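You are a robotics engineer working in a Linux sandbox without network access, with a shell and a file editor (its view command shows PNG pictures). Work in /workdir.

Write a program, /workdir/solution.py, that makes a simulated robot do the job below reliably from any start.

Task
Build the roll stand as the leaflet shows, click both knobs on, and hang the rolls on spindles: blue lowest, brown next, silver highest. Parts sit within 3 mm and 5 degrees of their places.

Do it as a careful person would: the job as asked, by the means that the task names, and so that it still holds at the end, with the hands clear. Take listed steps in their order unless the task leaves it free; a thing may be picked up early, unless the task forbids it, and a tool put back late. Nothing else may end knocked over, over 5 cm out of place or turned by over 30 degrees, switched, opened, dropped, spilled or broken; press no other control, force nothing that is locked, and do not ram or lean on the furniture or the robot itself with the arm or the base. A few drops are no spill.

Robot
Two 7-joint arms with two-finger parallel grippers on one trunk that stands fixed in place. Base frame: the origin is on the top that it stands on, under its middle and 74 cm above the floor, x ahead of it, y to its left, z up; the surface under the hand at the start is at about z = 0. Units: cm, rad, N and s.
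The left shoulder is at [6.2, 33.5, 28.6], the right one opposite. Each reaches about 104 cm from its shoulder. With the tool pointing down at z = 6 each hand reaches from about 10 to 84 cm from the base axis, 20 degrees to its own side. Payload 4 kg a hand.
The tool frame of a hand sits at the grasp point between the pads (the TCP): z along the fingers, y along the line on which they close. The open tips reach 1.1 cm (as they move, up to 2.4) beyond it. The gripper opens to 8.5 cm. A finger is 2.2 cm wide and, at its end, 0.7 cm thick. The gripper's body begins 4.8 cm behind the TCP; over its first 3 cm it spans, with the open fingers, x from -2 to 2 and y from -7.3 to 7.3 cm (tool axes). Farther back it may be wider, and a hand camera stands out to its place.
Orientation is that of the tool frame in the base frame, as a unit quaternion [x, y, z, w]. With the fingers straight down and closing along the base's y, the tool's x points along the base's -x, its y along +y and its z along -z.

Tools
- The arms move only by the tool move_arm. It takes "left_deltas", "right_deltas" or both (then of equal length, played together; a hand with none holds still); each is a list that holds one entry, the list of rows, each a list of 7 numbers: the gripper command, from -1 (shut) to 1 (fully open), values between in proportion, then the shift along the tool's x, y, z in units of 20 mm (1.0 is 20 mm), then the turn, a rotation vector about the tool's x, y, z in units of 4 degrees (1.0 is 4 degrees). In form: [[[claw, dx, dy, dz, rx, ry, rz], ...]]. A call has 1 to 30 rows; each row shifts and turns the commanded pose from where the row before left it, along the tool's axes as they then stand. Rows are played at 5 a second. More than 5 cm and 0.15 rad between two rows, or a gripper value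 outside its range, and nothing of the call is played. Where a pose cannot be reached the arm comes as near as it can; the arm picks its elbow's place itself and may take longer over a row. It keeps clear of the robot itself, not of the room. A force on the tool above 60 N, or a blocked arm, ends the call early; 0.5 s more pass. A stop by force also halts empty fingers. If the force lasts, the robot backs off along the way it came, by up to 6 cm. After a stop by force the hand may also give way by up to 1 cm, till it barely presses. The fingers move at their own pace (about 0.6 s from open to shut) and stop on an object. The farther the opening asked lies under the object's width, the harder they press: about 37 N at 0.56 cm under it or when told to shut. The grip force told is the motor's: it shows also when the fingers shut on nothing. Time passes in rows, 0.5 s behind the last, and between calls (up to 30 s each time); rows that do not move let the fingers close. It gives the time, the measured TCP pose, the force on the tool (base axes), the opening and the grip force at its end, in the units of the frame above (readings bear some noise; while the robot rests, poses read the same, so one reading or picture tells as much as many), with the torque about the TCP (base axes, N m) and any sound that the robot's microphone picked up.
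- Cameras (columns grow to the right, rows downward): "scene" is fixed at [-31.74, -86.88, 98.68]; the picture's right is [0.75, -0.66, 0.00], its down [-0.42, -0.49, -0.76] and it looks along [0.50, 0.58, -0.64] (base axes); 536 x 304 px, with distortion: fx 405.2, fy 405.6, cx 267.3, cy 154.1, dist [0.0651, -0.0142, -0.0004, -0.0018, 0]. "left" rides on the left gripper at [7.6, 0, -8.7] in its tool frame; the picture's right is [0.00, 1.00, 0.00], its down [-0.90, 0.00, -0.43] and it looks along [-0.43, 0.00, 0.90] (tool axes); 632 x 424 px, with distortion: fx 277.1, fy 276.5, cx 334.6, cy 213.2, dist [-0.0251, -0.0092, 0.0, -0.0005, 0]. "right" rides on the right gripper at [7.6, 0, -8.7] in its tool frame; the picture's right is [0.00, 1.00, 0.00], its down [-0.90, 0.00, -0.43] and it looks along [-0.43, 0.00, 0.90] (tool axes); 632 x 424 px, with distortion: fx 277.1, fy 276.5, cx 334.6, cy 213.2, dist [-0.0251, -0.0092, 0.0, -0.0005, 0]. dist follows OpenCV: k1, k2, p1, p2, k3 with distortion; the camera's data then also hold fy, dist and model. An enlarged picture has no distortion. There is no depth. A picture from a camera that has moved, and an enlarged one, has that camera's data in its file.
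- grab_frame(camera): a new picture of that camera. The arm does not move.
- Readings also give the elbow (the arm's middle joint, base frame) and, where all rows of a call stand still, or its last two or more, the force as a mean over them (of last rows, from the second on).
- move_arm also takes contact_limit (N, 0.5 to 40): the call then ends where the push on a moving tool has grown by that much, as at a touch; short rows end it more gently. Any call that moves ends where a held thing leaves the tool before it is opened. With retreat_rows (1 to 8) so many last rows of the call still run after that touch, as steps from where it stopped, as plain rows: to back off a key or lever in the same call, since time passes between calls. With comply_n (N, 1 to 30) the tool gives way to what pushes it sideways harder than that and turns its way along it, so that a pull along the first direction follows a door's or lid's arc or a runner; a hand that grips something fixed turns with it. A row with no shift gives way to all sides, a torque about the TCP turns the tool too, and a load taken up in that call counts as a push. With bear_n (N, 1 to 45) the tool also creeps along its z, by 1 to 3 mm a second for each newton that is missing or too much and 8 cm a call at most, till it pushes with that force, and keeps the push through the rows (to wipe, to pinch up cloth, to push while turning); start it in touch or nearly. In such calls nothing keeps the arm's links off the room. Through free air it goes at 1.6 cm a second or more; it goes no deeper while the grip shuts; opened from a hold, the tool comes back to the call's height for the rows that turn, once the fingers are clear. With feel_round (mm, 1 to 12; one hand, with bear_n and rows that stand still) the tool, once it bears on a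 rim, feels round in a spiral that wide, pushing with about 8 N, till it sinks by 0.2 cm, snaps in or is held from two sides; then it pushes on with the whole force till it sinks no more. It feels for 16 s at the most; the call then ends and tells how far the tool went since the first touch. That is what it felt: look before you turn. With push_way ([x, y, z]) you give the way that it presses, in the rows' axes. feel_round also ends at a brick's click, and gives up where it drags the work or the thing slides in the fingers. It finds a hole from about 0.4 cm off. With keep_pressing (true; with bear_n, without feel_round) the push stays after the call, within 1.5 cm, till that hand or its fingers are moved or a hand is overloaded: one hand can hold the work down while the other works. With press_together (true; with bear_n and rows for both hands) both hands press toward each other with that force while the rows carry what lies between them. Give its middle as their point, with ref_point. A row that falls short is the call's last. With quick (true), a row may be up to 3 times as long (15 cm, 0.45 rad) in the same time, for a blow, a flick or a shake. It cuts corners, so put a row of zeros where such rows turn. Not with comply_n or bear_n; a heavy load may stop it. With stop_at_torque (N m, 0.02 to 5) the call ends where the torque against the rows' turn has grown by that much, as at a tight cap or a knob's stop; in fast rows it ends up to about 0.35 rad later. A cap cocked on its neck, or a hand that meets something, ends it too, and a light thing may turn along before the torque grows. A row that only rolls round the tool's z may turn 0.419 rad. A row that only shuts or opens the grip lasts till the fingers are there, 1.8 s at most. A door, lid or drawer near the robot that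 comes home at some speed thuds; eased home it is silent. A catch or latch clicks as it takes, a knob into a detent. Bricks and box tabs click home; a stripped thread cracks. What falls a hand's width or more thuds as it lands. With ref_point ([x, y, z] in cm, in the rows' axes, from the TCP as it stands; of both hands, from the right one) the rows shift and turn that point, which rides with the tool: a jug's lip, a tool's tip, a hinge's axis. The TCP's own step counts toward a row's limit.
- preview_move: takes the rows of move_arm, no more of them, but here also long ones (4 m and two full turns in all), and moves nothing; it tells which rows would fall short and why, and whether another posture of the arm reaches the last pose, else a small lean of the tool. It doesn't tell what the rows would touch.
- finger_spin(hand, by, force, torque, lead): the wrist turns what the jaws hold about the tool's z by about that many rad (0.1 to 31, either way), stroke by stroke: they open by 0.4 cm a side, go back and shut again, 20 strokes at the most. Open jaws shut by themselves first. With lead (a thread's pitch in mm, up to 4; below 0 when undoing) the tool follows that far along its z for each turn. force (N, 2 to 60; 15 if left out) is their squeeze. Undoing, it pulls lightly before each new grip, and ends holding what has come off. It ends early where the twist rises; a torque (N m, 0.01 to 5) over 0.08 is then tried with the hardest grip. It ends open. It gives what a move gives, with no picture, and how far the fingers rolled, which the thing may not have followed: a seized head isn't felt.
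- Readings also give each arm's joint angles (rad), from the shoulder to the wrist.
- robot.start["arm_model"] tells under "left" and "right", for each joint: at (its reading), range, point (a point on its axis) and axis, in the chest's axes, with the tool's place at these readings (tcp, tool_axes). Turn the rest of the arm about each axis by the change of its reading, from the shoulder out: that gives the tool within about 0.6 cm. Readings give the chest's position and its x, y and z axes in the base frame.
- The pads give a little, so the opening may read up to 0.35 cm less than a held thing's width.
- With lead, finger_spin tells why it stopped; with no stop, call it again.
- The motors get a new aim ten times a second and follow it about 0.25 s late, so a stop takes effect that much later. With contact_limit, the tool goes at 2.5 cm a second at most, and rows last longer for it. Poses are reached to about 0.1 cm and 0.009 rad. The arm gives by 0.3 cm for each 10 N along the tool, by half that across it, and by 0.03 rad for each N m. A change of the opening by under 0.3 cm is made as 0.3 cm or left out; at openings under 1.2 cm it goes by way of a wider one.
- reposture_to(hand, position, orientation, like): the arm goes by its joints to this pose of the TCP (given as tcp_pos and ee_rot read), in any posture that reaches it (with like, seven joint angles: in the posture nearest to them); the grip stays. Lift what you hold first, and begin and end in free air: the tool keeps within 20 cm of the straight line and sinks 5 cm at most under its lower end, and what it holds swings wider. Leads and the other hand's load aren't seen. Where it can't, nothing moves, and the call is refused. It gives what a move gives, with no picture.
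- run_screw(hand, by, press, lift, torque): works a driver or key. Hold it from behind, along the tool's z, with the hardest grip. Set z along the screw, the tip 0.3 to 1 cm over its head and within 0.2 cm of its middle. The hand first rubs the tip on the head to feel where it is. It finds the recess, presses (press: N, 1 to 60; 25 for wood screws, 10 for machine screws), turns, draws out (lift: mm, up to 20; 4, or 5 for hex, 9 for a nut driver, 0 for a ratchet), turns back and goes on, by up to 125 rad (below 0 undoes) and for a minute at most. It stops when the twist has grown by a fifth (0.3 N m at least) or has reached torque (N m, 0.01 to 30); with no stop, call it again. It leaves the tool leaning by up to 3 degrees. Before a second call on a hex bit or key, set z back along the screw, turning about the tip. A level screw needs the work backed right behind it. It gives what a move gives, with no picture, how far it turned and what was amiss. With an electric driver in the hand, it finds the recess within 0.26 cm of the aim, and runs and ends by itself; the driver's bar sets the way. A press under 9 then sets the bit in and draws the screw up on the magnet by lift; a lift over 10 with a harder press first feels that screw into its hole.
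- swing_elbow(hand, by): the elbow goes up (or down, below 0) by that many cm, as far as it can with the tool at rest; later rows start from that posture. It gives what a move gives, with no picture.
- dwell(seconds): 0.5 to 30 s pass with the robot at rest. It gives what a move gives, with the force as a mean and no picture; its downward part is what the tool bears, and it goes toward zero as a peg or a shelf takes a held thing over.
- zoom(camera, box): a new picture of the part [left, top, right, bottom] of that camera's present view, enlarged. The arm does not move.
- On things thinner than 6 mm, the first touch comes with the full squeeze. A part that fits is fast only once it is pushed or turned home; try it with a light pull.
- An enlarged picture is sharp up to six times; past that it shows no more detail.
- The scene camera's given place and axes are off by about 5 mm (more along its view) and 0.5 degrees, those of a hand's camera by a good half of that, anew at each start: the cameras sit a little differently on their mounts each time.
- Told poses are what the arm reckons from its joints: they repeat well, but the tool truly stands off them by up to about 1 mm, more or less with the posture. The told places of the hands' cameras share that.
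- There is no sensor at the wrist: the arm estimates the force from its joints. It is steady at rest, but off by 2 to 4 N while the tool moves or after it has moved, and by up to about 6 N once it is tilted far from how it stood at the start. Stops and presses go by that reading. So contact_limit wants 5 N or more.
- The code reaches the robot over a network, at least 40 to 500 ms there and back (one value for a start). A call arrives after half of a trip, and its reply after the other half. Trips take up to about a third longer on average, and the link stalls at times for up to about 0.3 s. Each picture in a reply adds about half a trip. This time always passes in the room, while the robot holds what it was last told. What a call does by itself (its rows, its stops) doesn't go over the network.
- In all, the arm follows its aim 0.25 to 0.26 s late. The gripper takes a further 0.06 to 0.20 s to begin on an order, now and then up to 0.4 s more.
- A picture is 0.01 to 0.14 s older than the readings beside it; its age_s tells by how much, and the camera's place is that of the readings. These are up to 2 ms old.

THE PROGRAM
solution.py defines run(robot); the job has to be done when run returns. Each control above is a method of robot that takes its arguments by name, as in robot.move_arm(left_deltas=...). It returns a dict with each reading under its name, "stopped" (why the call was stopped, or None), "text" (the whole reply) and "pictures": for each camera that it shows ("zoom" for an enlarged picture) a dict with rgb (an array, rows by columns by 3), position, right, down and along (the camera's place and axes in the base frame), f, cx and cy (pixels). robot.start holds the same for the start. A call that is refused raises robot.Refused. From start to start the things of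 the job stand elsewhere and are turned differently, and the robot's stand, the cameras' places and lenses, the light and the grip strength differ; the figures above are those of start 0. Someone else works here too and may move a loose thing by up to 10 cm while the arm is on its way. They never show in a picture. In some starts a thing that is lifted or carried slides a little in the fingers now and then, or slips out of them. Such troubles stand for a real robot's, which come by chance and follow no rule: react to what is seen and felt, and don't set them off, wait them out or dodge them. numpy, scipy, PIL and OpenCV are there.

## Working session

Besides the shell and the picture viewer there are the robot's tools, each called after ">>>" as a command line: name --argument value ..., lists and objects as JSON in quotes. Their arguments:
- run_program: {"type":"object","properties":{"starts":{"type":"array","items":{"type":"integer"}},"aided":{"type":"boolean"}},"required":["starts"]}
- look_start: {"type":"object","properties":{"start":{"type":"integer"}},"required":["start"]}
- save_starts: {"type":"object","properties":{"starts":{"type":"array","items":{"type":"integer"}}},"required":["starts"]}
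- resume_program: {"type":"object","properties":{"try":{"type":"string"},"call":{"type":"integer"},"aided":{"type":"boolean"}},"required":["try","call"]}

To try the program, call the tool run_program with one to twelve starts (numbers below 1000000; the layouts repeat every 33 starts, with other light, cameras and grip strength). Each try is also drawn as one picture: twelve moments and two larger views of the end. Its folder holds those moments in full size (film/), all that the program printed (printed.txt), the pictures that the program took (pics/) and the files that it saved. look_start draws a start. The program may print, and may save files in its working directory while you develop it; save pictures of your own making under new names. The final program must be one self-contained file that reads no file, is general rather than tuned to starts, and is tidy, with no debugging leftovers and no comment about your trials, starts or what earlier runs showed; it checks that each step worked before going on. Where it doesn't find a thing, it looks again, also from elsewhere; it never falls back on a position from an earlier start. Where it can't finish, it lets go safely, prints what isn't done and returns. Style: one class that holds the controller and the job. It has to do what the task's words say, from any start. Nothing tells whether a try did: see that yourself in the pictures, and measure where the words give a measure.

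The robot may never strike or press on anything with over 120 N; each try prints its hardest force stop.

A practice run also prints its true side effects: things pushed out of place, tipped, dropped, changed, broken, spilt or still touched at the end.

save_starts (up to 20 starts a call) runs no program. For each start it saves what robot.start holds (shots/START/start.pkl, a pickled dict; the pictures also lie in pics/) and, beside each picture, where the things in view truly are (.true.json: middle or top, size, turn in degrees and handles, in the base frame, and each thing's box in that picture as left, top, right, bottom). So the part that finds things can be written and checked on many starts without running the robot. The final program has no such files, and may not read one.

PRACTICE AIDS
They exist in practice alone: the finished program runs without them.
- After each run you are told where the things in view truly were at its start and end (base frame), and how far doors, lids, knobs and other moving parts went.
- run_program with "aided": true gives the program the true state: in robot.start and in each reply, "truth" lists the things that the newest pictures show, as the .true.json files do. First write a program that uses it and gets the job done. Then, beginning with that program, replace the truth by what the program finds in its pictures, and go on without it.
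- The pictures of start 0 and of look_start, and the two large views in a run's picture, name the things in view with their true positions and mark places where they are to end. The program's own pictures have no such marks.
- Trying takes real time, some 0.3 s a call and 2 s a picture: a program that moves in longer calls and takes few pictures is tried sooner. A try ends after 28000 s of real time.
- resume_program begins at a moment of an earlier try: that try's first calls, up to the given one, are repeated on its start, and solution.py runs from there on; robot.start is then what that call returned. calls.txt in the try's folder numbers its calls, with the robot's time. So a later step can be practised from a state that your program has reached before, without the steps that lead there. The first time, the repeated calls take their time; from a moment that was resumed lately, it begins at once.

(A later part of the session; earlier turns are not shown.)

```bash
cd /workdir; ls; wc -l dev/p[0-9]_*.py; cat dev/p1_shapes.py
```

```text
build.py
dev
dev_bak1
dev_bak2
dev_bak3
mont.py
pics
runs
shots
solution.py
start0
tab.py
tab2.py
  575 dev/p1_shapes.py
  391 dev/p2_arm.py
  222 dev/p3_vision.py
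   99 dev/p4_survey.py
  165 dev/p5_handle.py
  309 dev/p6_job.py
 1761 total
"""Builds the roll stand of the leaflet and hangs the three rolls on it.

Parts are found by fitting their outlines to the pictures of the hand cameras.  Grips and paths are
chosen with a model of the arms and the bench, and each step is checked before the next begins.
Lengths are in cm, angles in degrees (joints in rad), and poses are 4 x 4 matrices.
"""
import heapq
import itertools
from functools import lru_cache, partial
from types import SimpleNamespace as Record

import cv2
import numpy as np
from scipy import fft
from scipy.spatial.transform import Rotation

HANDS = ("left", "right")
OTHER = {"left": "right", "right": "left"}
X, Y, Z = np.eye(3)
OPEN = 8.5


# ---------------------------------------------------------------- poses

def shift(x=0.0, y=0.0, z=0.0):
    pose = np.eye(4)
    pose[:3, 3] = x, y, z
    return pose


def turn(axis, degrees):
    pose = np.eye(4)
    pose[:3, :3] = cv2.Rodrigues(np.asarray(axis, float) * np.radians(degrees))[0]
    return pose


def frame(x, y, origin=(0, 0, 0)):
    """The pose with this x axis, and its y axis as near to y as can be."""
    pose = shift(*origin)
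    z = unit(np.cross(x, y))
    pose[:3, :3] = np.column_stack([unit(x), np.cross(z, unit(x)), z])
    return pose


def motion(step):
    """The pose for six numbers: a shift and a rotation vector in degrees."""
    return shift(*step[:3]) @ turn(step[3:], 1.0)


def gap(a, b):
    """The six numbers that lead from pose a to pose b, in a's axes."""
    between = inverse(a) @ b
    return np.r_[between[:3, 3], Rotation.from_matrix(between[:3, :3]).as_rotvec(degrees=True)]


def inverse(pose):
    back = np.eye(4)
    back[:3, :3] = pose[:3, :3].T
    back[:3, 3] = -pose[:3, :3].T @ pose[:3, 3]
    return back


def moved(pose, points):
    return points @ pose[:3, :3].T + pose[:3, 3]


def norm(vectors):
    return np.sqrt(np.sum(np.square(vectors), axis=-1))


def unit(vectors):
    return np.asarray(vectors, float) / np.maximum(norm(vectors), 1e-9)[..., None]


def heading(vector):
    return np.degrees(np.arctan2(vector[1], vector[0]))


def angle(a, b):
    return np.degrees(np.arccos(np.clip(unit(a) @ unit(b), -1, 1)))


def carried(pose, balls):
    """Balls are rows of x, y, z and radius."""
    return np.c_[moved(pose, balls[:, :3]), balls[:, 3]]


def apart(balls, others):
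    """The least distance between two sets of balls."""
    squares = np.sum(balls[:, :3] ** 2, 1)[:, None] + np.sum(others[:, :3] ** 2, 1) - 2 * balls[:, :3] @ others[:, :3].T
    return np.min(np.sqrt(np.maximum(squares, 0)) - balls[:, 3:] - others[:, 3], initial=np.inf)


def spaced(a, b, step):
    """Evenly spaced points between a and b, the ends left out."""
    count = max(1, int(round(norm(np.subtract(b, a)) / step)))
    return np.add(a, np.outer((np.arange(count) + 0.5) / count, np.subtract(b, a)))


def levelled(pose):
    """The pose flat on the bench that has this one's place and heading."""
    return shift(*pose[:2, 3]) @ turn(Z, heading(pose[:3, 0]))


def level_ways(a, b):
    """The two ways round from pose a to pose b along which the x axis stays level, the shorter first."""
    yaws = [heading(pose[:3, 0]) for pose in (a, b)]
    spins = [np.degrees(np.arctan2(pose[2, 1], pose[2, 2])) for pose in (a, b)]
    short = (yaws[1] - yaws[0] + 180) % 360 - 180
    for turned in (short, short - np.copysign(360, short)):
        ends = np.r_[a[:3, 3], yaws[0], spins[0]], np.r_[b[:3, 3], yaws[0] + turned, spins[1]]
        yield [shift(*at[:3]) @ turn(Z, at[3]) @ turn(X, at[4]) for at in np.linspace(*ends, int(abs(turned) / 21) + 3)]


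def line(stops, step=4.0, degrees=8.0):
    """Poses along the straight lines through the stops, the first stop left out."""
    poses = []
    for a, b in zip(stops, stops[1:]):
        way = gap(a, b)
        count = max(1, int(np.ceil(norm(way[:3]) / step)), int(np.ceil(norm(way[3:]) / degrees)))
        poses += [a @ motion(way * (k + 1) / count) for k in range(count)]
    return poses


# ---------------------------------------------------------------- shapes

GRID, CELL = 0.05, 0.5


def solid(rings, span=None, place=np.eye(4)):
    """An outline with its holes, drawn out along z over the span, or without a span spun about x."""
    rings = [np.array(ring, float) for ring in rings]
    if span is None:
        rings = [np.vstack([rings[0], rings[0][::-1] * [1, -1]])]
    low, high = rings[0].min(0), rings[0].max(0)
    corner = low - 1.0
    inside = np.zeros(np.ceil((high + 1.0 - corner) / GRID).astype(int)[::-1], np.uint8)
    cv2.fillPoly(inside, [np.round((ring - corner) / GRID * 16).astype(np.int32) for ring in rings], 1, shift=4)
    field = GRID * (cv2.distanceTransform(1 - inside, cv2.DIST_L2, 5) - cv2.distanceTransform(inside, cv2.DIST_L2, 5))
    depth = span or (low[1], high[1])
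    return Record(rings=rings, span=span, place=place, back=inverse(place), corner=corner, field=field + GRID * inside,
                  low=np.r_[low, depth[0]], high=np.r_[high, depth[1]])


def depth_in(piece, points):
    """Signed distance to a solid, of points in its own axes."""
    flat = points[..., :2] if piece.span else np.stack([points[..., 0], norm(points[..., 1:])], -1)
    cell = (flat - piece.corner) / GRID
    held = np.clip(cell, 0, np.array(piece.field.shape[::-1]) - 1)
    index = np.rint(held).astype(int)
    across = piece.field[index[..., 1], index[..., 0]]
    beyond = GRID * norm(cell - held)
    across = np.where(beyond > 0, np.maximum(np.hypot(across, beyond), 0.9 + beyond), across)
    if not piece.span:
        return across
    along = np.maximum(piece.span[0] - points[..., 2], points[..., 2] - piece.span[1])
    return np.where((across > 0) & (along > 0), np.hypot(across, along), np.maximum(across, along))


def distance(shape, points):
    return np.min([depth_in(piece, moved(piece.back, points)) for piece in shape.solids], axis=0)


def edge_points(piece, step):
    """Rows of point, direction and the normals of both faces, along the sharp edges of a solid."""
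    rows = []
    if not piece.span:
        profile = piece.rings[0][:len(piece.rings[0]) // 2]
        if np.all(profile[0] == profile[-1]):
            profile = np.vstack([profile, profile[1]])
        for before, at, after in zip(profile, profile[1:], profile[2:]):
            normals = unit(np.array([at - before, after - at]))[:, ::-1] * [-1, 1]
            for a in np.linspace(0, 2 * np.pi, max(16, int(2 * np.pi * at[1] / step)), endpoint=False):
                out = np.array([0, np.cos(a), np.sin(a)])
                rows.append([at[0] * X + at[1] * out, np.cross(X, out)] + [n[0] * X + n[1] * out for n in normals])
    for k, ring in enumerate(piece.rings if piece.span else []):
        ring = np.c_[ring, np.zeros(len(ring))]
        ways = unit(np.roll(ring, -1, 0) - ring)
        outward = np.sign(np.cross(ring, np.roll(ring, -1, 0))[:, 2].sum()) * (-1 if k else 1)
        normals = outward * np.cross(ways, Z)
        for i, (a, b) in enumerate(zip(ring, np.roll(ring, -1, 0))):
            for height, face in zip(piece.span, (-Z, Z)):
                rows += [[p + height * Z, ways[i], normals[i], face] for p in spaced(a, b, step)]
            if angle(ways[i - 1], ways[i]) > 24:
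                rows += [[p, Z, normals[i - 1], normals[i]]
                         for p in spaced(a + piece.span[0] * Z, a + piece.span[1] * Z, step)]
    rows = np.array(rows) @ piece.place[:3, :3].T
    rows[:, 0] += piece.place[:3, 3]
    return rows


def limb_points(piece, eye, step):
    """Rows like those of edge_points, along the outline that a spun solid shows to the eye."""
    eye, profile = moved(piece.back, eye), piece.rings[0][:len(piece.rings[0]) // 2]
    rows = [np.zeros((0, 4, 3))]
    for a, b in zip(profile, profile[1:]):
        ahead, up = unit(b - a)
        if ahead > 0.5 and a[1] > 0:
            x, radius = spaced(a, b, step).T
            reach = np.clip((radius + up * (eye[0] - x) / ahead) / max(norm(eye[1:]), 1e-6), -1, 1)
            for side in (-1, 1):
                round_by = np.arctan2(eye[2], eye[1]) + side * np.arccos(reach)
                out = np.c_[0 * x, np.cos(round_by), np.sin(round_by)]
                points, normals = np.outer(x, X) + radius[:, None] * out, ahead * out - up * X
                lean = 0.3 * unit(eye - points)
                rows.append(np.stack([points, ahead * X + up * out, normals + lean, normals - lean], 1)[abs(reach) < 1])
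    rows = np.vstack(rows) @ piece.place[:3, :3].T
    rows[:, 0] += piece.place[:3, 3]
    return rows


def skin_points(piece, step):
    """Rows of point and normal, spread over the faces of a solid."""
    rows = []
    if piece.span:
        cells = np.array(list(itertools.product(*[spaced([a], [b], step)[:, 0] for a, b in zip(piece.low, piece.high)][:2], [0.0])))
        cells = cells[depth_in(piece, cells + np.mean(piece.span) * Z) < -0.2]
        rows += [[p + height * Z, face] for height, face in zip(piece.span, (-Z, Z)) for p in cells]
        ring = np.c_[piece.rings[0], np.full(len(piece.rings[0]), np.mean(piece.span))]
        outward = np.sign(np.cross(ring, np.roll(ring, -1, 0))[:, 2].sum())
        for a, b in zip(ring, np.roll(ring, -1, 0)):
            rows += [[p, outward * np.cross(unit(b - a), Z)] for p in spaced(a, b, step)]
    else:
        profile = piece.rings[0][:len(piece.rings[0]) // 2]
        for a, b in zip(profile, profile[1:]):
            n = unit(b - a)[::-1] * [-1, 1]
            for p, t in itertools.product(spaced(a, b, step), np.linspace(0, 2 * np.pi, 12, endpoint=False)):
                out = np.array([0, np.cos(t), np.sin(t)])
                rows.append([p[0] * X + p[1] * out, n[0] * X + n[1] * out])
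    rows = np.array(rows) @ piece.place[:3, :3].T
    rows[:, 0] += piece.place[:3, 3]
    return rows


def shape(solids, colour=None, step=0.4, width=None):
    """A rigid thing; width is what the fingers span when they hold it."""
    edges = np.vstack([edge_points(piece, step) for piece in solids])
    skin = np.vstack([skin_points(piece, 2 * step) for piece in solids])
    points = np.vstack([edges[::2, 0], skin[:, 0]])
    middle = (points.min(0) + points.max(0)) / 2
    return Record(solids=solids, colour=colour, width=width, edges=edges, skin=skin, points=points, step=step,
                  middle=middle, radius=norm(points - middle).max())


def oblong(x, y, radius=0.0, at=(0, 0)):
    """Outline with half sizes x and y, and rounded corners."""
    ring = []
    for k, signs in enumerate([(1, 1), (-1, 1), (-1, -1), (1, -1)]):
        for a in np.radians(90 * k + (np.linspace(0, 90, 5) if radius else np.zeros(1))):
            ring.append(np.multiply(signs, [x - radius, y - radius]) + radius * np.array([np.cos(a), np.sin(a)]) + at)
    return ring


def circle(radius, at):
    return [np.add(at, [radius * np.cos(a), radius * np.sin(a)]) for a in np.radians(np.arange(0, 360, 20))]


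def mirrored(half):
    return [(-x, y) for x, y in half[::-1]] + list(half)


def notch(x, floor, half, rise, flare):
    """A panel's notch, from its higher side to its lower one."""
    top, (wider, lower) = floor + rise, flare
    side = [(half + wider, top), (half, top - lower), (half, floor)]
    return [(x + a, y) for a, y in side] + [(x - a, y) for a, y in side[::-1]]


def roll_shape(radius, colour):
    profile = [(-ROLL_END, CORE), (-ROLL_END, radius), (ROLL_END, radius), (ROLL_END, CORE), (-ROLL_END, CORE)]
    return shape([solid([profile])], colour, width=2 * radius)


def tray_shape(cradles, height, reach):
    posts = [solid([oblong(reach, 0.5, at=(x, y))], (1, height)) for x in cradles for y in (-7.7, 7.7)]
    return shape([solid([oblong(15, 15)], (0, 1))] + posts, "grey", step=1.0)


# The stand's axes: x along the spindles, y from the low front to the high back, z up from the bench.
SLOT_X, BASE_TOP = 11.3, 2.0
RAIL_Y, RAIL_FLOOR, RAIL_NOTCH = -9.2, 2.3, 1.2
STUD_Y, POST_TOP, STUD_TOP = 9.3, 12.6, 14.7
SEATS = {"silver": (5.5, 7.8), "brown": (0.0, 5.8), "blue": (-5.5, 3.8)}
CORE, SPINDLE_RADIUS, NECK_RADIUS, SPINDLE_END, ROLL_END = 1.3, 0.8, 0.4, 14.5, 10.0
SAG = CORE - SPINDLE_RADIUS
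KNOB_HEIGHT = 2.1

PANEL_OUTLINE = ([(-10.5, 0), (-6, 0), (-6, -0.8), (-5.8, -1), (5.8, -1), (6, -0.8), (6, 0), (10.5, 0),
                  (10.5, POST_TOP), (8.3, POST_TOP), (8.3, 9.8)]
                 + notch(*SEATS["silver"], 0.55, 2.0, (0.35, 0.7)) + [(3.7, 9.8), (1.8, 7.8)]
                 + notch(*SEATS["brown"], 0.55, 2.0, (0.35, 0.7)) + [(-1.8, 7.8), (-3.7, 5.8)]
                 + notch(*SEATS["blue"], 0.55, 2.0, (0.35, 0.7)) + [(-7.3, 5.8), (-8.0, 3.5)]
                 + notch(RAIL_Y, RAIL_FLOOR, 0.59, 1.2, (0.12, 0.3)) + [(-10.5, 3.5)])
STUD = solid([[(0, 0), (0, 0.4), (2.0, 0.4), (2.1, 0.3), (2.1, 0)]], place=frame(Y, -X, (STUD_Y, POST_TOP, 0)))
SLOTS = [oblong(0.65, 6.05, at=(x, 0)) for x in (-SLOT_X, SLOT_X)]
SHAPES = {
    "base": shape([solid([oblong(13.5, 11, 1.0)] + SLOTS, (0, BASE_TOP))] + [solid([slot], (0, 0.9)) for slot in SLOTS],
                  "wood", step=0.5),
    "panel": shape([solid([PANEL_OUTLINE], (-0.6, 0.6)), STUD], "wood", step=0.3, width=1.2),
    "rail": shape([solid([mirrored([(10.5, -1.5), (10.65, -1.2), (10.65, -0.3), (11.95, -0.3), (11.95, -1.2),
                                    (12.1, -1.5), (13.3, -1.5), (13.3, 1.5)])], (-0.5, 0.5))], "dark", step=0.3, width=1.0),
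    "tie": shape([solid([oblong(13.3, 1.4, 0.55)] + [circle(0.5, (x, 0)) for x in (-SLOT_X, SLOT_X)],
                        (-0.5, 0.5))], "dark", step=0.3, width=2.8),
    "knob": shape([solid([[(-1.05, 0.6), (-1.05, 0.92), (0.6, 1.04), (1.05, 0.68), (1.05, 0), (0.35, 0), (0.35, 0.45),
                           (-0.9, 0.45), (-1.05, 0.6)]])], "red", step=0.15, width=2.1),
    "spindle": shape([solid([mirrored([(10.1, 0.8), (10.45, NECK_RADIUS), (12.15, NECK_RADIUS), (12.5, 0.8), (14.25, 0.8),
                                       (SPINDLE_END, 0.55), (SPINDLE_END, 0)])])], "white", step=0.3, width=1.6),
    "silver": roll_shape(1.75, "silver"),
    "brown": roll_shape(2.15, "brown"),
    "blue": roll_shape(2.05, "blue"),
    "left tray": tray_shape((-11, -4, 3.3), 3.5, 2.5),
    "right tray": tray_shape((-7.3, -2.5, 2.3, 7.6), 2.4, 1.7),
    "mast foot": shape([solid([oblong(9.5, 3, at=(-1.5, 0))], (0, 11)), solid([circle(5.5, (0, 0))], (0, 8))], step=3.0),
}
UPRIGHT, ON_END, DOWN = frame(X, Z), frame(Z, Y), frame(-X, Y)
CAMERA, CAMERA_PITCH = np.array([7.65, 0, -8.66]), 25.4

# How each kind of part rests at first, and the leeway of that guess.
FLAT, RACKED, LOOSE = (0.7, 0.7, 0.1, 0.2, 0.2, 2.5), (0.8, 0.8, 0.1, 0.7, 0.3, 2.5), (0.8, 0.8, 0.9, 0.1, 4.0, 2.5)
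STILL, IN_HAND = (0.5, 0.5, 0.03, 0.1, 0.1, 1.5), (0.4, 0.1, 0.3, 0.3, 2.0, 0.3)
RELEASE, GENTLE = 0.6, 7.5
SURE = {"base": 0.25, "left tray": 0.1, "right tray": 0.1, "panel": 0.3, "rail": 0.38, "tie": 0.4, "spindle": 0.28,
        "silver": 0.25, "brown": 0.4, "blue": 0.4, "knob": 0.25}
RESTS = {"base": [(np.eye(4), FLAT)], "left tray": [(np.eye(4), FLAT)], "right tray": [(np.eye(4), FLAT)],
         "panel": [(shift(z=2) @ UPRIGHT, (1.2, 1.2, 0.1, 1.0, 0.3, 3.0))], "rail": [(shift(z=2.5) @ UPRIGHT, RACKED)],
         "tie": [(shift(z=2.3), RACKED)], "spindle": [(shift(z=2.6), RACKED)],
         "silver": [(shift(z=2.4), LOOSE)], "brown": [(shift(z=3.4), LOOSE)], "blue": [(shift(z=3.3), LOOSE)],
         "knob": [(shift(z=1.5) @ ON_END, (0.5, 0.5, 0.5, 1, 1, 0.1))]}
FALLEN = {kind: [(shift(z=height + 0.8) @ turn(X, flip), (0.8, 0.8, 0.8, 4.0, 4.0, 2.5)) for flip in (0, 180)[:1 + (kind == "panel")]]
          for kind, height in dict(panel=0.6, rail=0.5, tie=0.5, spindle=0.8, silver=1.75, brown=2.15, blue=2.05, knob=1.0).items()}

# Where the parts belong, in the stand's axes, and the offsets from there by which they come in.
PLACES = {"panel": [shift(x, 0, BASE_TOP) @ frame(Y, Z) for x in (-SLOT_X, SLOT_X)],
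          "rail": [shift(0, RAIL_Y, BASE_TOP + RAIL_FLOOR - RAIL_NOTCH + 1.5) @ UPRIGHT],
          "tie": [shift(0, STUD_Y, BASE_TOP + POST_TOP + 0.5)],
          "knob": [shift(x, STUD_Y, BASE_TOP + POST_TOP + 1 + KNOB_HEIGHT / 2) @ ON_END for x in (-SLOT_X, SLOT_X)],
          **{roll: [shift(0, y, BASE_TOP + floor + NECK_RADIUS - SAG)] for roll, (y, floor) in SEATS.items()}}
ENTRIES = {"panel": [(0, 0, 4.0), (0, 0, 1.6)], "rail": [(0, 0, 6.0), (0, 0, 3.0)], "tie": [(0, 0, 5.0), (0, 0, 2.6)],
           "knob": [(0, 0, 4.5), (0, 0, 1.8)], **dict.fromkeys(SEATS, [(0, -2, 16.0), (0, -1, 6.0), (0, 0, 3.3)])}

# A spindle's way into a roll, as offsets from there: first alongside it, where both cameras see both, then through.
ASIDE, ALONGSIDE, BEFORE, BEGUN = (-26.0, 6.2, 0), (-4.5, 6.2, 0), (-26.0, 0, 0), (-23.0, 0, 0)

# How far a load may have slid in the fingers: along the tool's x and z, and about its y.
SLIDES = [shift(x, 0, z) @ turn(Y, pitch) for x, z in ((0, 0), (0, 0.9), (-1, 0.3), (1, 0.3)) for pitch in (0, 8, -8, 16, -16, 26, -26)]

# Where to feel for a stud's top, the likeliest offsets first.
PECKS = sorted((0.15 * np.array([i + j % 2 / 2, 0.87 * j]) for i in range(-3, 4) for j in range(-2, 3)), key=lambda at: norm(at * [1, 1.3]))[:15]


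def viewpoint(target, reach, yaw, lean=0.0):
    """The tool pose whose camera looks at the target from so far, leaning so much from straight down."""
    camera = shift(*target) @ turn(Z, yaw) @ turn(Y, -lean) @ DOWN @ shift(z=-reach)
    return camera @ turn(Y, CAMERA_PITCH) @ shift(*-CAMERA)


def tip_depth(opening):
    """How far the finger tips reach beyond the TCP at this opening."""
    return np.sqrt(5.72 ** 2 - (3.71 - (OPEN - opening) / 2) ** 2) - 3.25


@lru_cache(maxsize=None)
def finger_pieces(opening):
    """Convex pieces of one finger: half width along x, and outline in the tool's y and z."""
    pad, tip = opening / 2, tip_depth(opening)
    knuckle = [np.interp(opening, (0, 3, 5.5, OPEN), v) for v in ((5.7, 6.1, 6.3, 6.35), (-6.7, -7.3, -8.05, -9.0))]
    return [(1.1, [(pad, tip), (pad + 0.7, tip), (pad + 0.7, tip - 3.8), (pad, tip - 3.8)]),
            (0.7, [(pad + 0.7, tip - 0.7), (pad + 1.3, tip - 0.7), (pad + 2.8, tip - 4.2), (pad + 0.7, tip - 3.8)]),
            (1.4, [(pad + 1.3, tip - 3.8), (pad + 3.1, tip - 4.6), (knuckle[0] + 0.65, knuckle[1]),
                   (knuckle[0], knuckle[1] - 0.6), (pad + 1.3, tip - 5.4)]),
            (1.9, [(pad + 0.1, tip - 3.9), (pad + 1.3, tip - 3.9), (2.2, -8.0), (0.7, -8.0)])]


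@lru_cache(maxsize=None)
def hand_balls(opening):
    """The hand as rows of x, y, z and radius in the tool's axes, with the room that each needs."""
    balls = []
    for k, (half, outline) in enumerate(finger_pieces(opening)):
        for a, b in zip(outline, outline[1:] + outline[:1]):
            for y, z in [a] + list(spaced(a, b, 0.6 if k < 2 else 1.0)):
                balls += [(x, side * y, z, 0.1 if k < 2 else 0.3) for x in (-half, 0, half) for side in (-1, 1)]
    balls += [(x, y, -5.8, 1.5) for x in (-1, 1) for y in (-2, 0, 2)]
    balls += [(0, y, -8.3, 3.0) for y in (-2, 2)]
    balls += [(0, 0, z, 4.6) for z in (-11.5, -14.5)] + [(0, 0, z, 5.0) for z in (-18, -22, -26)]
    balls += [(x, y, z, 1.7) for x, z in ((8.0, -9.4), (8.6, -11.0), (5.5, -11.8)) for y in (-1.1, 1.1)]
    balls += [(-4.0, y, z, 1.9) for y in (-1.2, 1.2) for z in (-9.5, -11.8)]
    balls += [(5.0, y, -16.5, 3.4) for y in (-2.2, 2.2)]
    return np.array(balls)


# ---------------------------------------------------------------- holds

def pinches(kind, tips, way, across, pitches, clearance, cost=0.0):
    """Holds with the finger tips at a point of the part: cost, tool pose in the part's axes, and opening."""
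    part, found = SHAPES[kind], []
    balls = hand_balls(part.width)
    balls = balls[balls[:, 3] > 0.2]
    for pitch in pitches:
        hold = (frame(np.cross(across, way), across, tips) @ shift(z=-0.9) @ turn(Y, pitch)
                @ shift(z=0.9 - tip_depth(part.width)))
        if np.min(distance(part, moved(hold, balls[:, :3])) - balls[:, 3]) > 0.1:
            found.append((cost + abs(pitch - pitches[0]) / 15, hold, part.width + clearance))
    return found


@lru_cache(maxsize=None)
def holds(kind):
    """The ways to hold a kind of part, the best first; the camera is mostly on the side of the nearer end."""
    some, many = (0, 15, -15), (0, 15, -15, 30, -30, 45, -45)
    if kind == "panel":
        found = [hold for side, cost in ((-1, 0.0), (1, 0.3)) for depth, more in ((5.8, 0.0), (6.5, 0.5))
                 for hold in pinches(kind, (2.4, depth, 0), -Y, side * Z, many[:5], 1.8, cost + more)]
    elif kind == "rail":
        found = pinches(kind, (4.5, -0.1, 0), -Y, Z, many, 2.0) + pinches(kind, (4.5, 0.3, 0), -Y, Z, many, 2.0, 0.5)
    elif kind == "tie":
        found = pinches(kind, (4.5, 0, -0.8), -Z, -Y, many, 1.6) + pinches(kind, (4.5, 0, -0.25), -Z, -Y, many, 1.6, 0.8)
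    elif kind == "knob":
        found = [hold for tips, cost in ((-0.6, 0.0), (-0.25, 0.7))
                 for hold in pinches(kind, (tips, 0, 0), -X, Y, many + (55, -55), 2.0, cost)]
    elif kind == "spindle":
        found = [hold for x, tips, pitch, cost in ((-13.75, -0.9, 25, 0.0), (-13.65, -0.9, 15, 0.6), (-13.45, -0.9, 0, 1.6), (-13.45, -0.5, 0, 2.3))
                 for hold in pinches(kind, (x, 0, tips), -Z, -Y, [pitch], 1.8, cost)]
    else:
        found = [hold for tips, cost in ((-0.9, 0.0), (-0.5, 0.6)) for hold in pinches(kind, (0.9, 0, tips), -Z, -Y, some, 1.6, cost)]
    return sorted(found, key=lambda hold: hold[0])


def twins(kind, pose):
    """All poses in which the part looks as it does in this one."""
    if kind == "panel":
        return [pose]
    if kind in ("rail", "tie"):
        flips = [np.eye(4), turn(Y, 180)] + [turn(X, 180), turn(Z, 180)] * (kind == "tie")
        return [pose @ flip for flip in flips]
    if abs(pose[2, 0]) < 0.8:
        pose = frame(pose[:3, 0], np.cross(Z, pose[:3, 0]), pose[:3, 3])
    if kind == "knob":
        return [pose @ turn(X, spin) for spin in range(0, 360, 30)]
    spins = [0] + [side * spin for spin in (8, 14, 20, 27, 35, 45, 54, 62, 70) for side in (1, -1)]
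    return [pose @ turn(Z, flip) @ turn(X, spin) for flip in (0, 180) for spin in spins]


# ---------------------------------------------------------------- pictures

# Mean and spread of log(red / green), log(blue / green) and log(green), against the bench's colour.
COLOURS = {"wood": ((0.12, -0.39, -0.35), (0.07, 0.12, 0.55)), "dark": ((0.21, -0.02, -0.95), (0.08, 0.10, 0.50)),
           "red": ((0.85, 0.10, -1.20), (0.30, 0.20, 0.70)), "white": ((-0.03, 0.08, 0.20), (0.06, 0.07, 0.33)),
           "blue": ((-0.55, 0.50, -0.50), (0.20, 0.18, 0.60)), "brown": ((0.28, -0.41, -0.65), (0.07, 0.13, 0.50)),
           "silver": ((-0.01, 0.04, -0.30), (0.09, 0.14, 0.90)), "grey": ((-0.06, 0.14, -0.45), (0.06, 0.07, 0.35))}


def likeness(tints, colour):
    """From 0 to 1, how much these tints look like the colour."""
    mean, spread = COLOURS[colour]
    return 1 / (1 + (np.sum(np.square((tints - np.float32(mean)) / np.float32(spread)), -1) / 4) ** 2)


def project(view, points):
    """Pixels and depths of points in a view."""
    seen = moved(inverse(view.pose), points)
    depth = seen[..., 2]
    flat = seen[..., :2] / np.maximum(depth, 0.3)[..., None]
    k1, k2, p1, p2, k3 = view.dist
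    square = np.minimum(np.sum(flat ** 2, -1, keepdims=True), 2.4)
    flat = flat * (1 + square * (k1 + square * (k2 + square * k3)) + 2 * (np.clip(flat, -2, 2) @ [p2, p1])[..., None]) + square * [p2, p1]
    return flat * view.focal + view.centre, depth


def sample(image, pixels):
    if not len(pixels):
        return np.zeros(pixels.shape[:-1] + image.shape[2:])
    maps = np.float32(pixels).reshape(len(pixels), -1, 2)
    found = cv2.remap(image, maps, None, cv2.INTER_LINEAR, borderMode=cv2.BORDER_REPLICATE)
    return found.reshape(pixels.shape[:-1] + image.shape[2:])


def in_sight(view, pixels, depths):
    """Which points lie in the picture and not behind the robot."""
    inside = np.all((pixels > 5) & (pixels < np.array(view.image.shape[1::-1]) - 6), -1) & (depths > 3)
    return inside & (depths < sample(view.screen, pixels / 4))


def hidden(points, eye, part, margin):
    """Which points this part hides from the eye."""
    back = inverse(part.pose)
    points, shape = moved(back, points), part.shape
    rays = unit(moved(back, eye) - points)
    nearest = np.sum((shape.middle - points) * rays, 1)
    half = np.sqrt(np.maximum((shape.radius + 0.5) ** 2 - norm(shape.middle - points) ** 2 + nearest ** 2, 0))
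    gone, end = np.maximum(nearest - half, 0.2), np.minimum(nearest + half, norm(moved(back, eye) - points))
    found, going = np.zeros(len(points), bool), np.flatnonzero(end > gone)
    while len(going):
        clear = distance(shape, points[going] + gone[going, None] * rays[going])
        found[going] = clear < margin
        gone[going] += np.maximum(clear - margin, 0.3)
        going = going[~found[going] & (gone[going] < end[going])]
    return found


def outline(part, view, others):
    """The part's edges in sight: points, pixels, outward directions, pixels per cm of shift, and which are its rim."""
    eye = view.pose[:3, 3]
    own_eye = moved(inverse(part.pose), eye)
    rows = np.vstack([part.shape.edges] + [limb_points(piece, own_eye, part.shape.step)
                                           for piece in part.shape.solids if not piece.span])
    rays = unit(own_eye - rows[:, 0])
    facing = np.sum(rows[:, 2:] * rays[:, None], -1)
    keep = (facing.max(1) > 0.1) & (norm(np.cross(rays, rows[:, 1])) > 0.3)
    rows, rim = rows[keep] @ part.pose[:3, :3].T, facing[keep].min(1) < 0.03
    points = rows[:, 0] + part.pose[:3, 3]
    keep = in_sight(view, *project(view, points)) if len(points) else np.zeros(0, bool)
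    for other in [part] + [thing for thing in others if thing is not part]:
        keep[keep] = ~hidden(points[keep], eye, other, -0.06 if other is part else 0.03)
    rows, rim, points = rows[keep], rim[keep], points[keep]
    pixels = project(view, points)[0]
    slopes = (project(view, points[:, None] + 0.01 * np.eye(3))[0] - pixels[:, None]) / 0.01
    across = unit(np.einsum("nij,ni->nj", slopes, rows[:, 1]))[:, ::-1] * [1, -1]
    across *= np.where(np.einsum("nij,ni,nj->n", slopes, rows[:, 2] + rows[:, 3], across) < 0, -1, 1)[:, None]
    return Record(points=points, pixels=pixels, across=across, rim=rim, gain=np.einsum("nij,nj->ni", slopes, across))


def steps_across(view, edges, colour, reach):
    """The likeliest colour steps across each edge, within reach pixels: their offsets and weights."""
    offsets = np.arange(-reach - 3, reach + 3.1, 0.5)
    lines = edges.pixels[:, None] + offsets[:, None] * edges.across[:, None]
    along = edges.across[:, None, ::-1] * [1.2, -1.2]
    before, on, after = [sample(view.image, lines + k * along) for k in (-1, 0, 1)]
    strip = (before + on + after) / 3
    level = (strip[:, :-8] + strip[:, 8:]) / 2

    def size(change):
        plain = np.sum(change * unit(level), -1)
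        return np.sqrt(np.maximum(5 * np.sum(change ** 2, -1) - 4 * plain ** 2, 0))

    rise = size(strip[:, 6:-2] - strip[:, 2:-6])
    slant = size((after - before)[:, 4:-4]) / 1.2
    low, top, high = rise[:, :-2], rise[:, 1:-1], rise[:, 2:]
    places = offsets[5:-5] + 0.25 * (high - low) / np.maximum(2 * top - low - high, 1e-6) * ((top >= low) & (top > high))
    weights = ((top >= low) & (top > high)) * top ** 2 / (top ** 2 + (0.06 * norm(level[:, 1:-1]) + 4) ** 2 + 2 * slant[:, 1:-1] ** 2)
    like = likeness(sample(view.tints, lines), colour)
    inner, outer = like[:, 1:-9], like[:, 9:-1]
    weights *= np.where(edges.rim[:, None], (0.2 + 0.8 * inner) * (1 - 0.4 * outer), 0.2 + 0.6 * np.maximum(inner, outer))
    best = np.argsort(-weights, 1)[:, :3 + int(reach / 6)]
    return np.take_along_axis(places, best, 1), np.take_along_axis(weights, best, 1)


def edge_field(image, strong):
    """Cosine and sine of twice the direction across each edge, faded out where the step is less than strong."""
    down, right = np.gradient(image, axis=(0, 1))
    return np.array([np.sum(right ** 2 - down ** 2, -1), 2 * np.sum(right * down, -1)]) / (np.sum(right ** 2 + down ** 2, -1) + strong ** 2)


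def leverage(edges, pose):
    """How each edge moves in the picture with the six numbers of a motion about this pose."""
    return np.c_[edges.gain @ pose[:3, :3], np.radians(np.cross(edges.points - pose[:3, 3], edges.gain)) @ pose[:3, :3]]


def align(slopes, places, weights, scales, firsts, expected, spread, blurs):
    """From each first guess, the motion that lays the edges on colour steps; gives the best one."""
    tries, noise = firsts, np.hypot(0.5, 0.025 * scales)
    for blur in blurs:
        width = np.hypot(noise + 0.3, blur * scales)
        off = places - (tries @ slopes.T)[..., None]
        votes = weights * np.exp(-0.5 * (off / width[:, None]) ** 2)
        total = votes.sum(-1) + 0.2
        trust = 0.25 / (total * (noise ** 2 + 0.1 * (blur * scales) ** 2))
        normal = (slopes.T * (trust * votes.sum(-1))[:, None]) @ slopes + np.diag(1 / spread ** 2)
        pull = (trust * np.sum(votes * off, -1)) @ slopes + (expected - tries) / spread ** 2
        tries = tries + np.linalg.solve(normal, pull[..., None])[..., 0]
    merit = 0.25 * np.log(total).sum(1) - 0.5 * np.sum(((tries - expected) / spread) ** 2, 1)
    return tries[np.argmax(merit)]


class Trouble(Exception):
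    """A step did not work out."""
```

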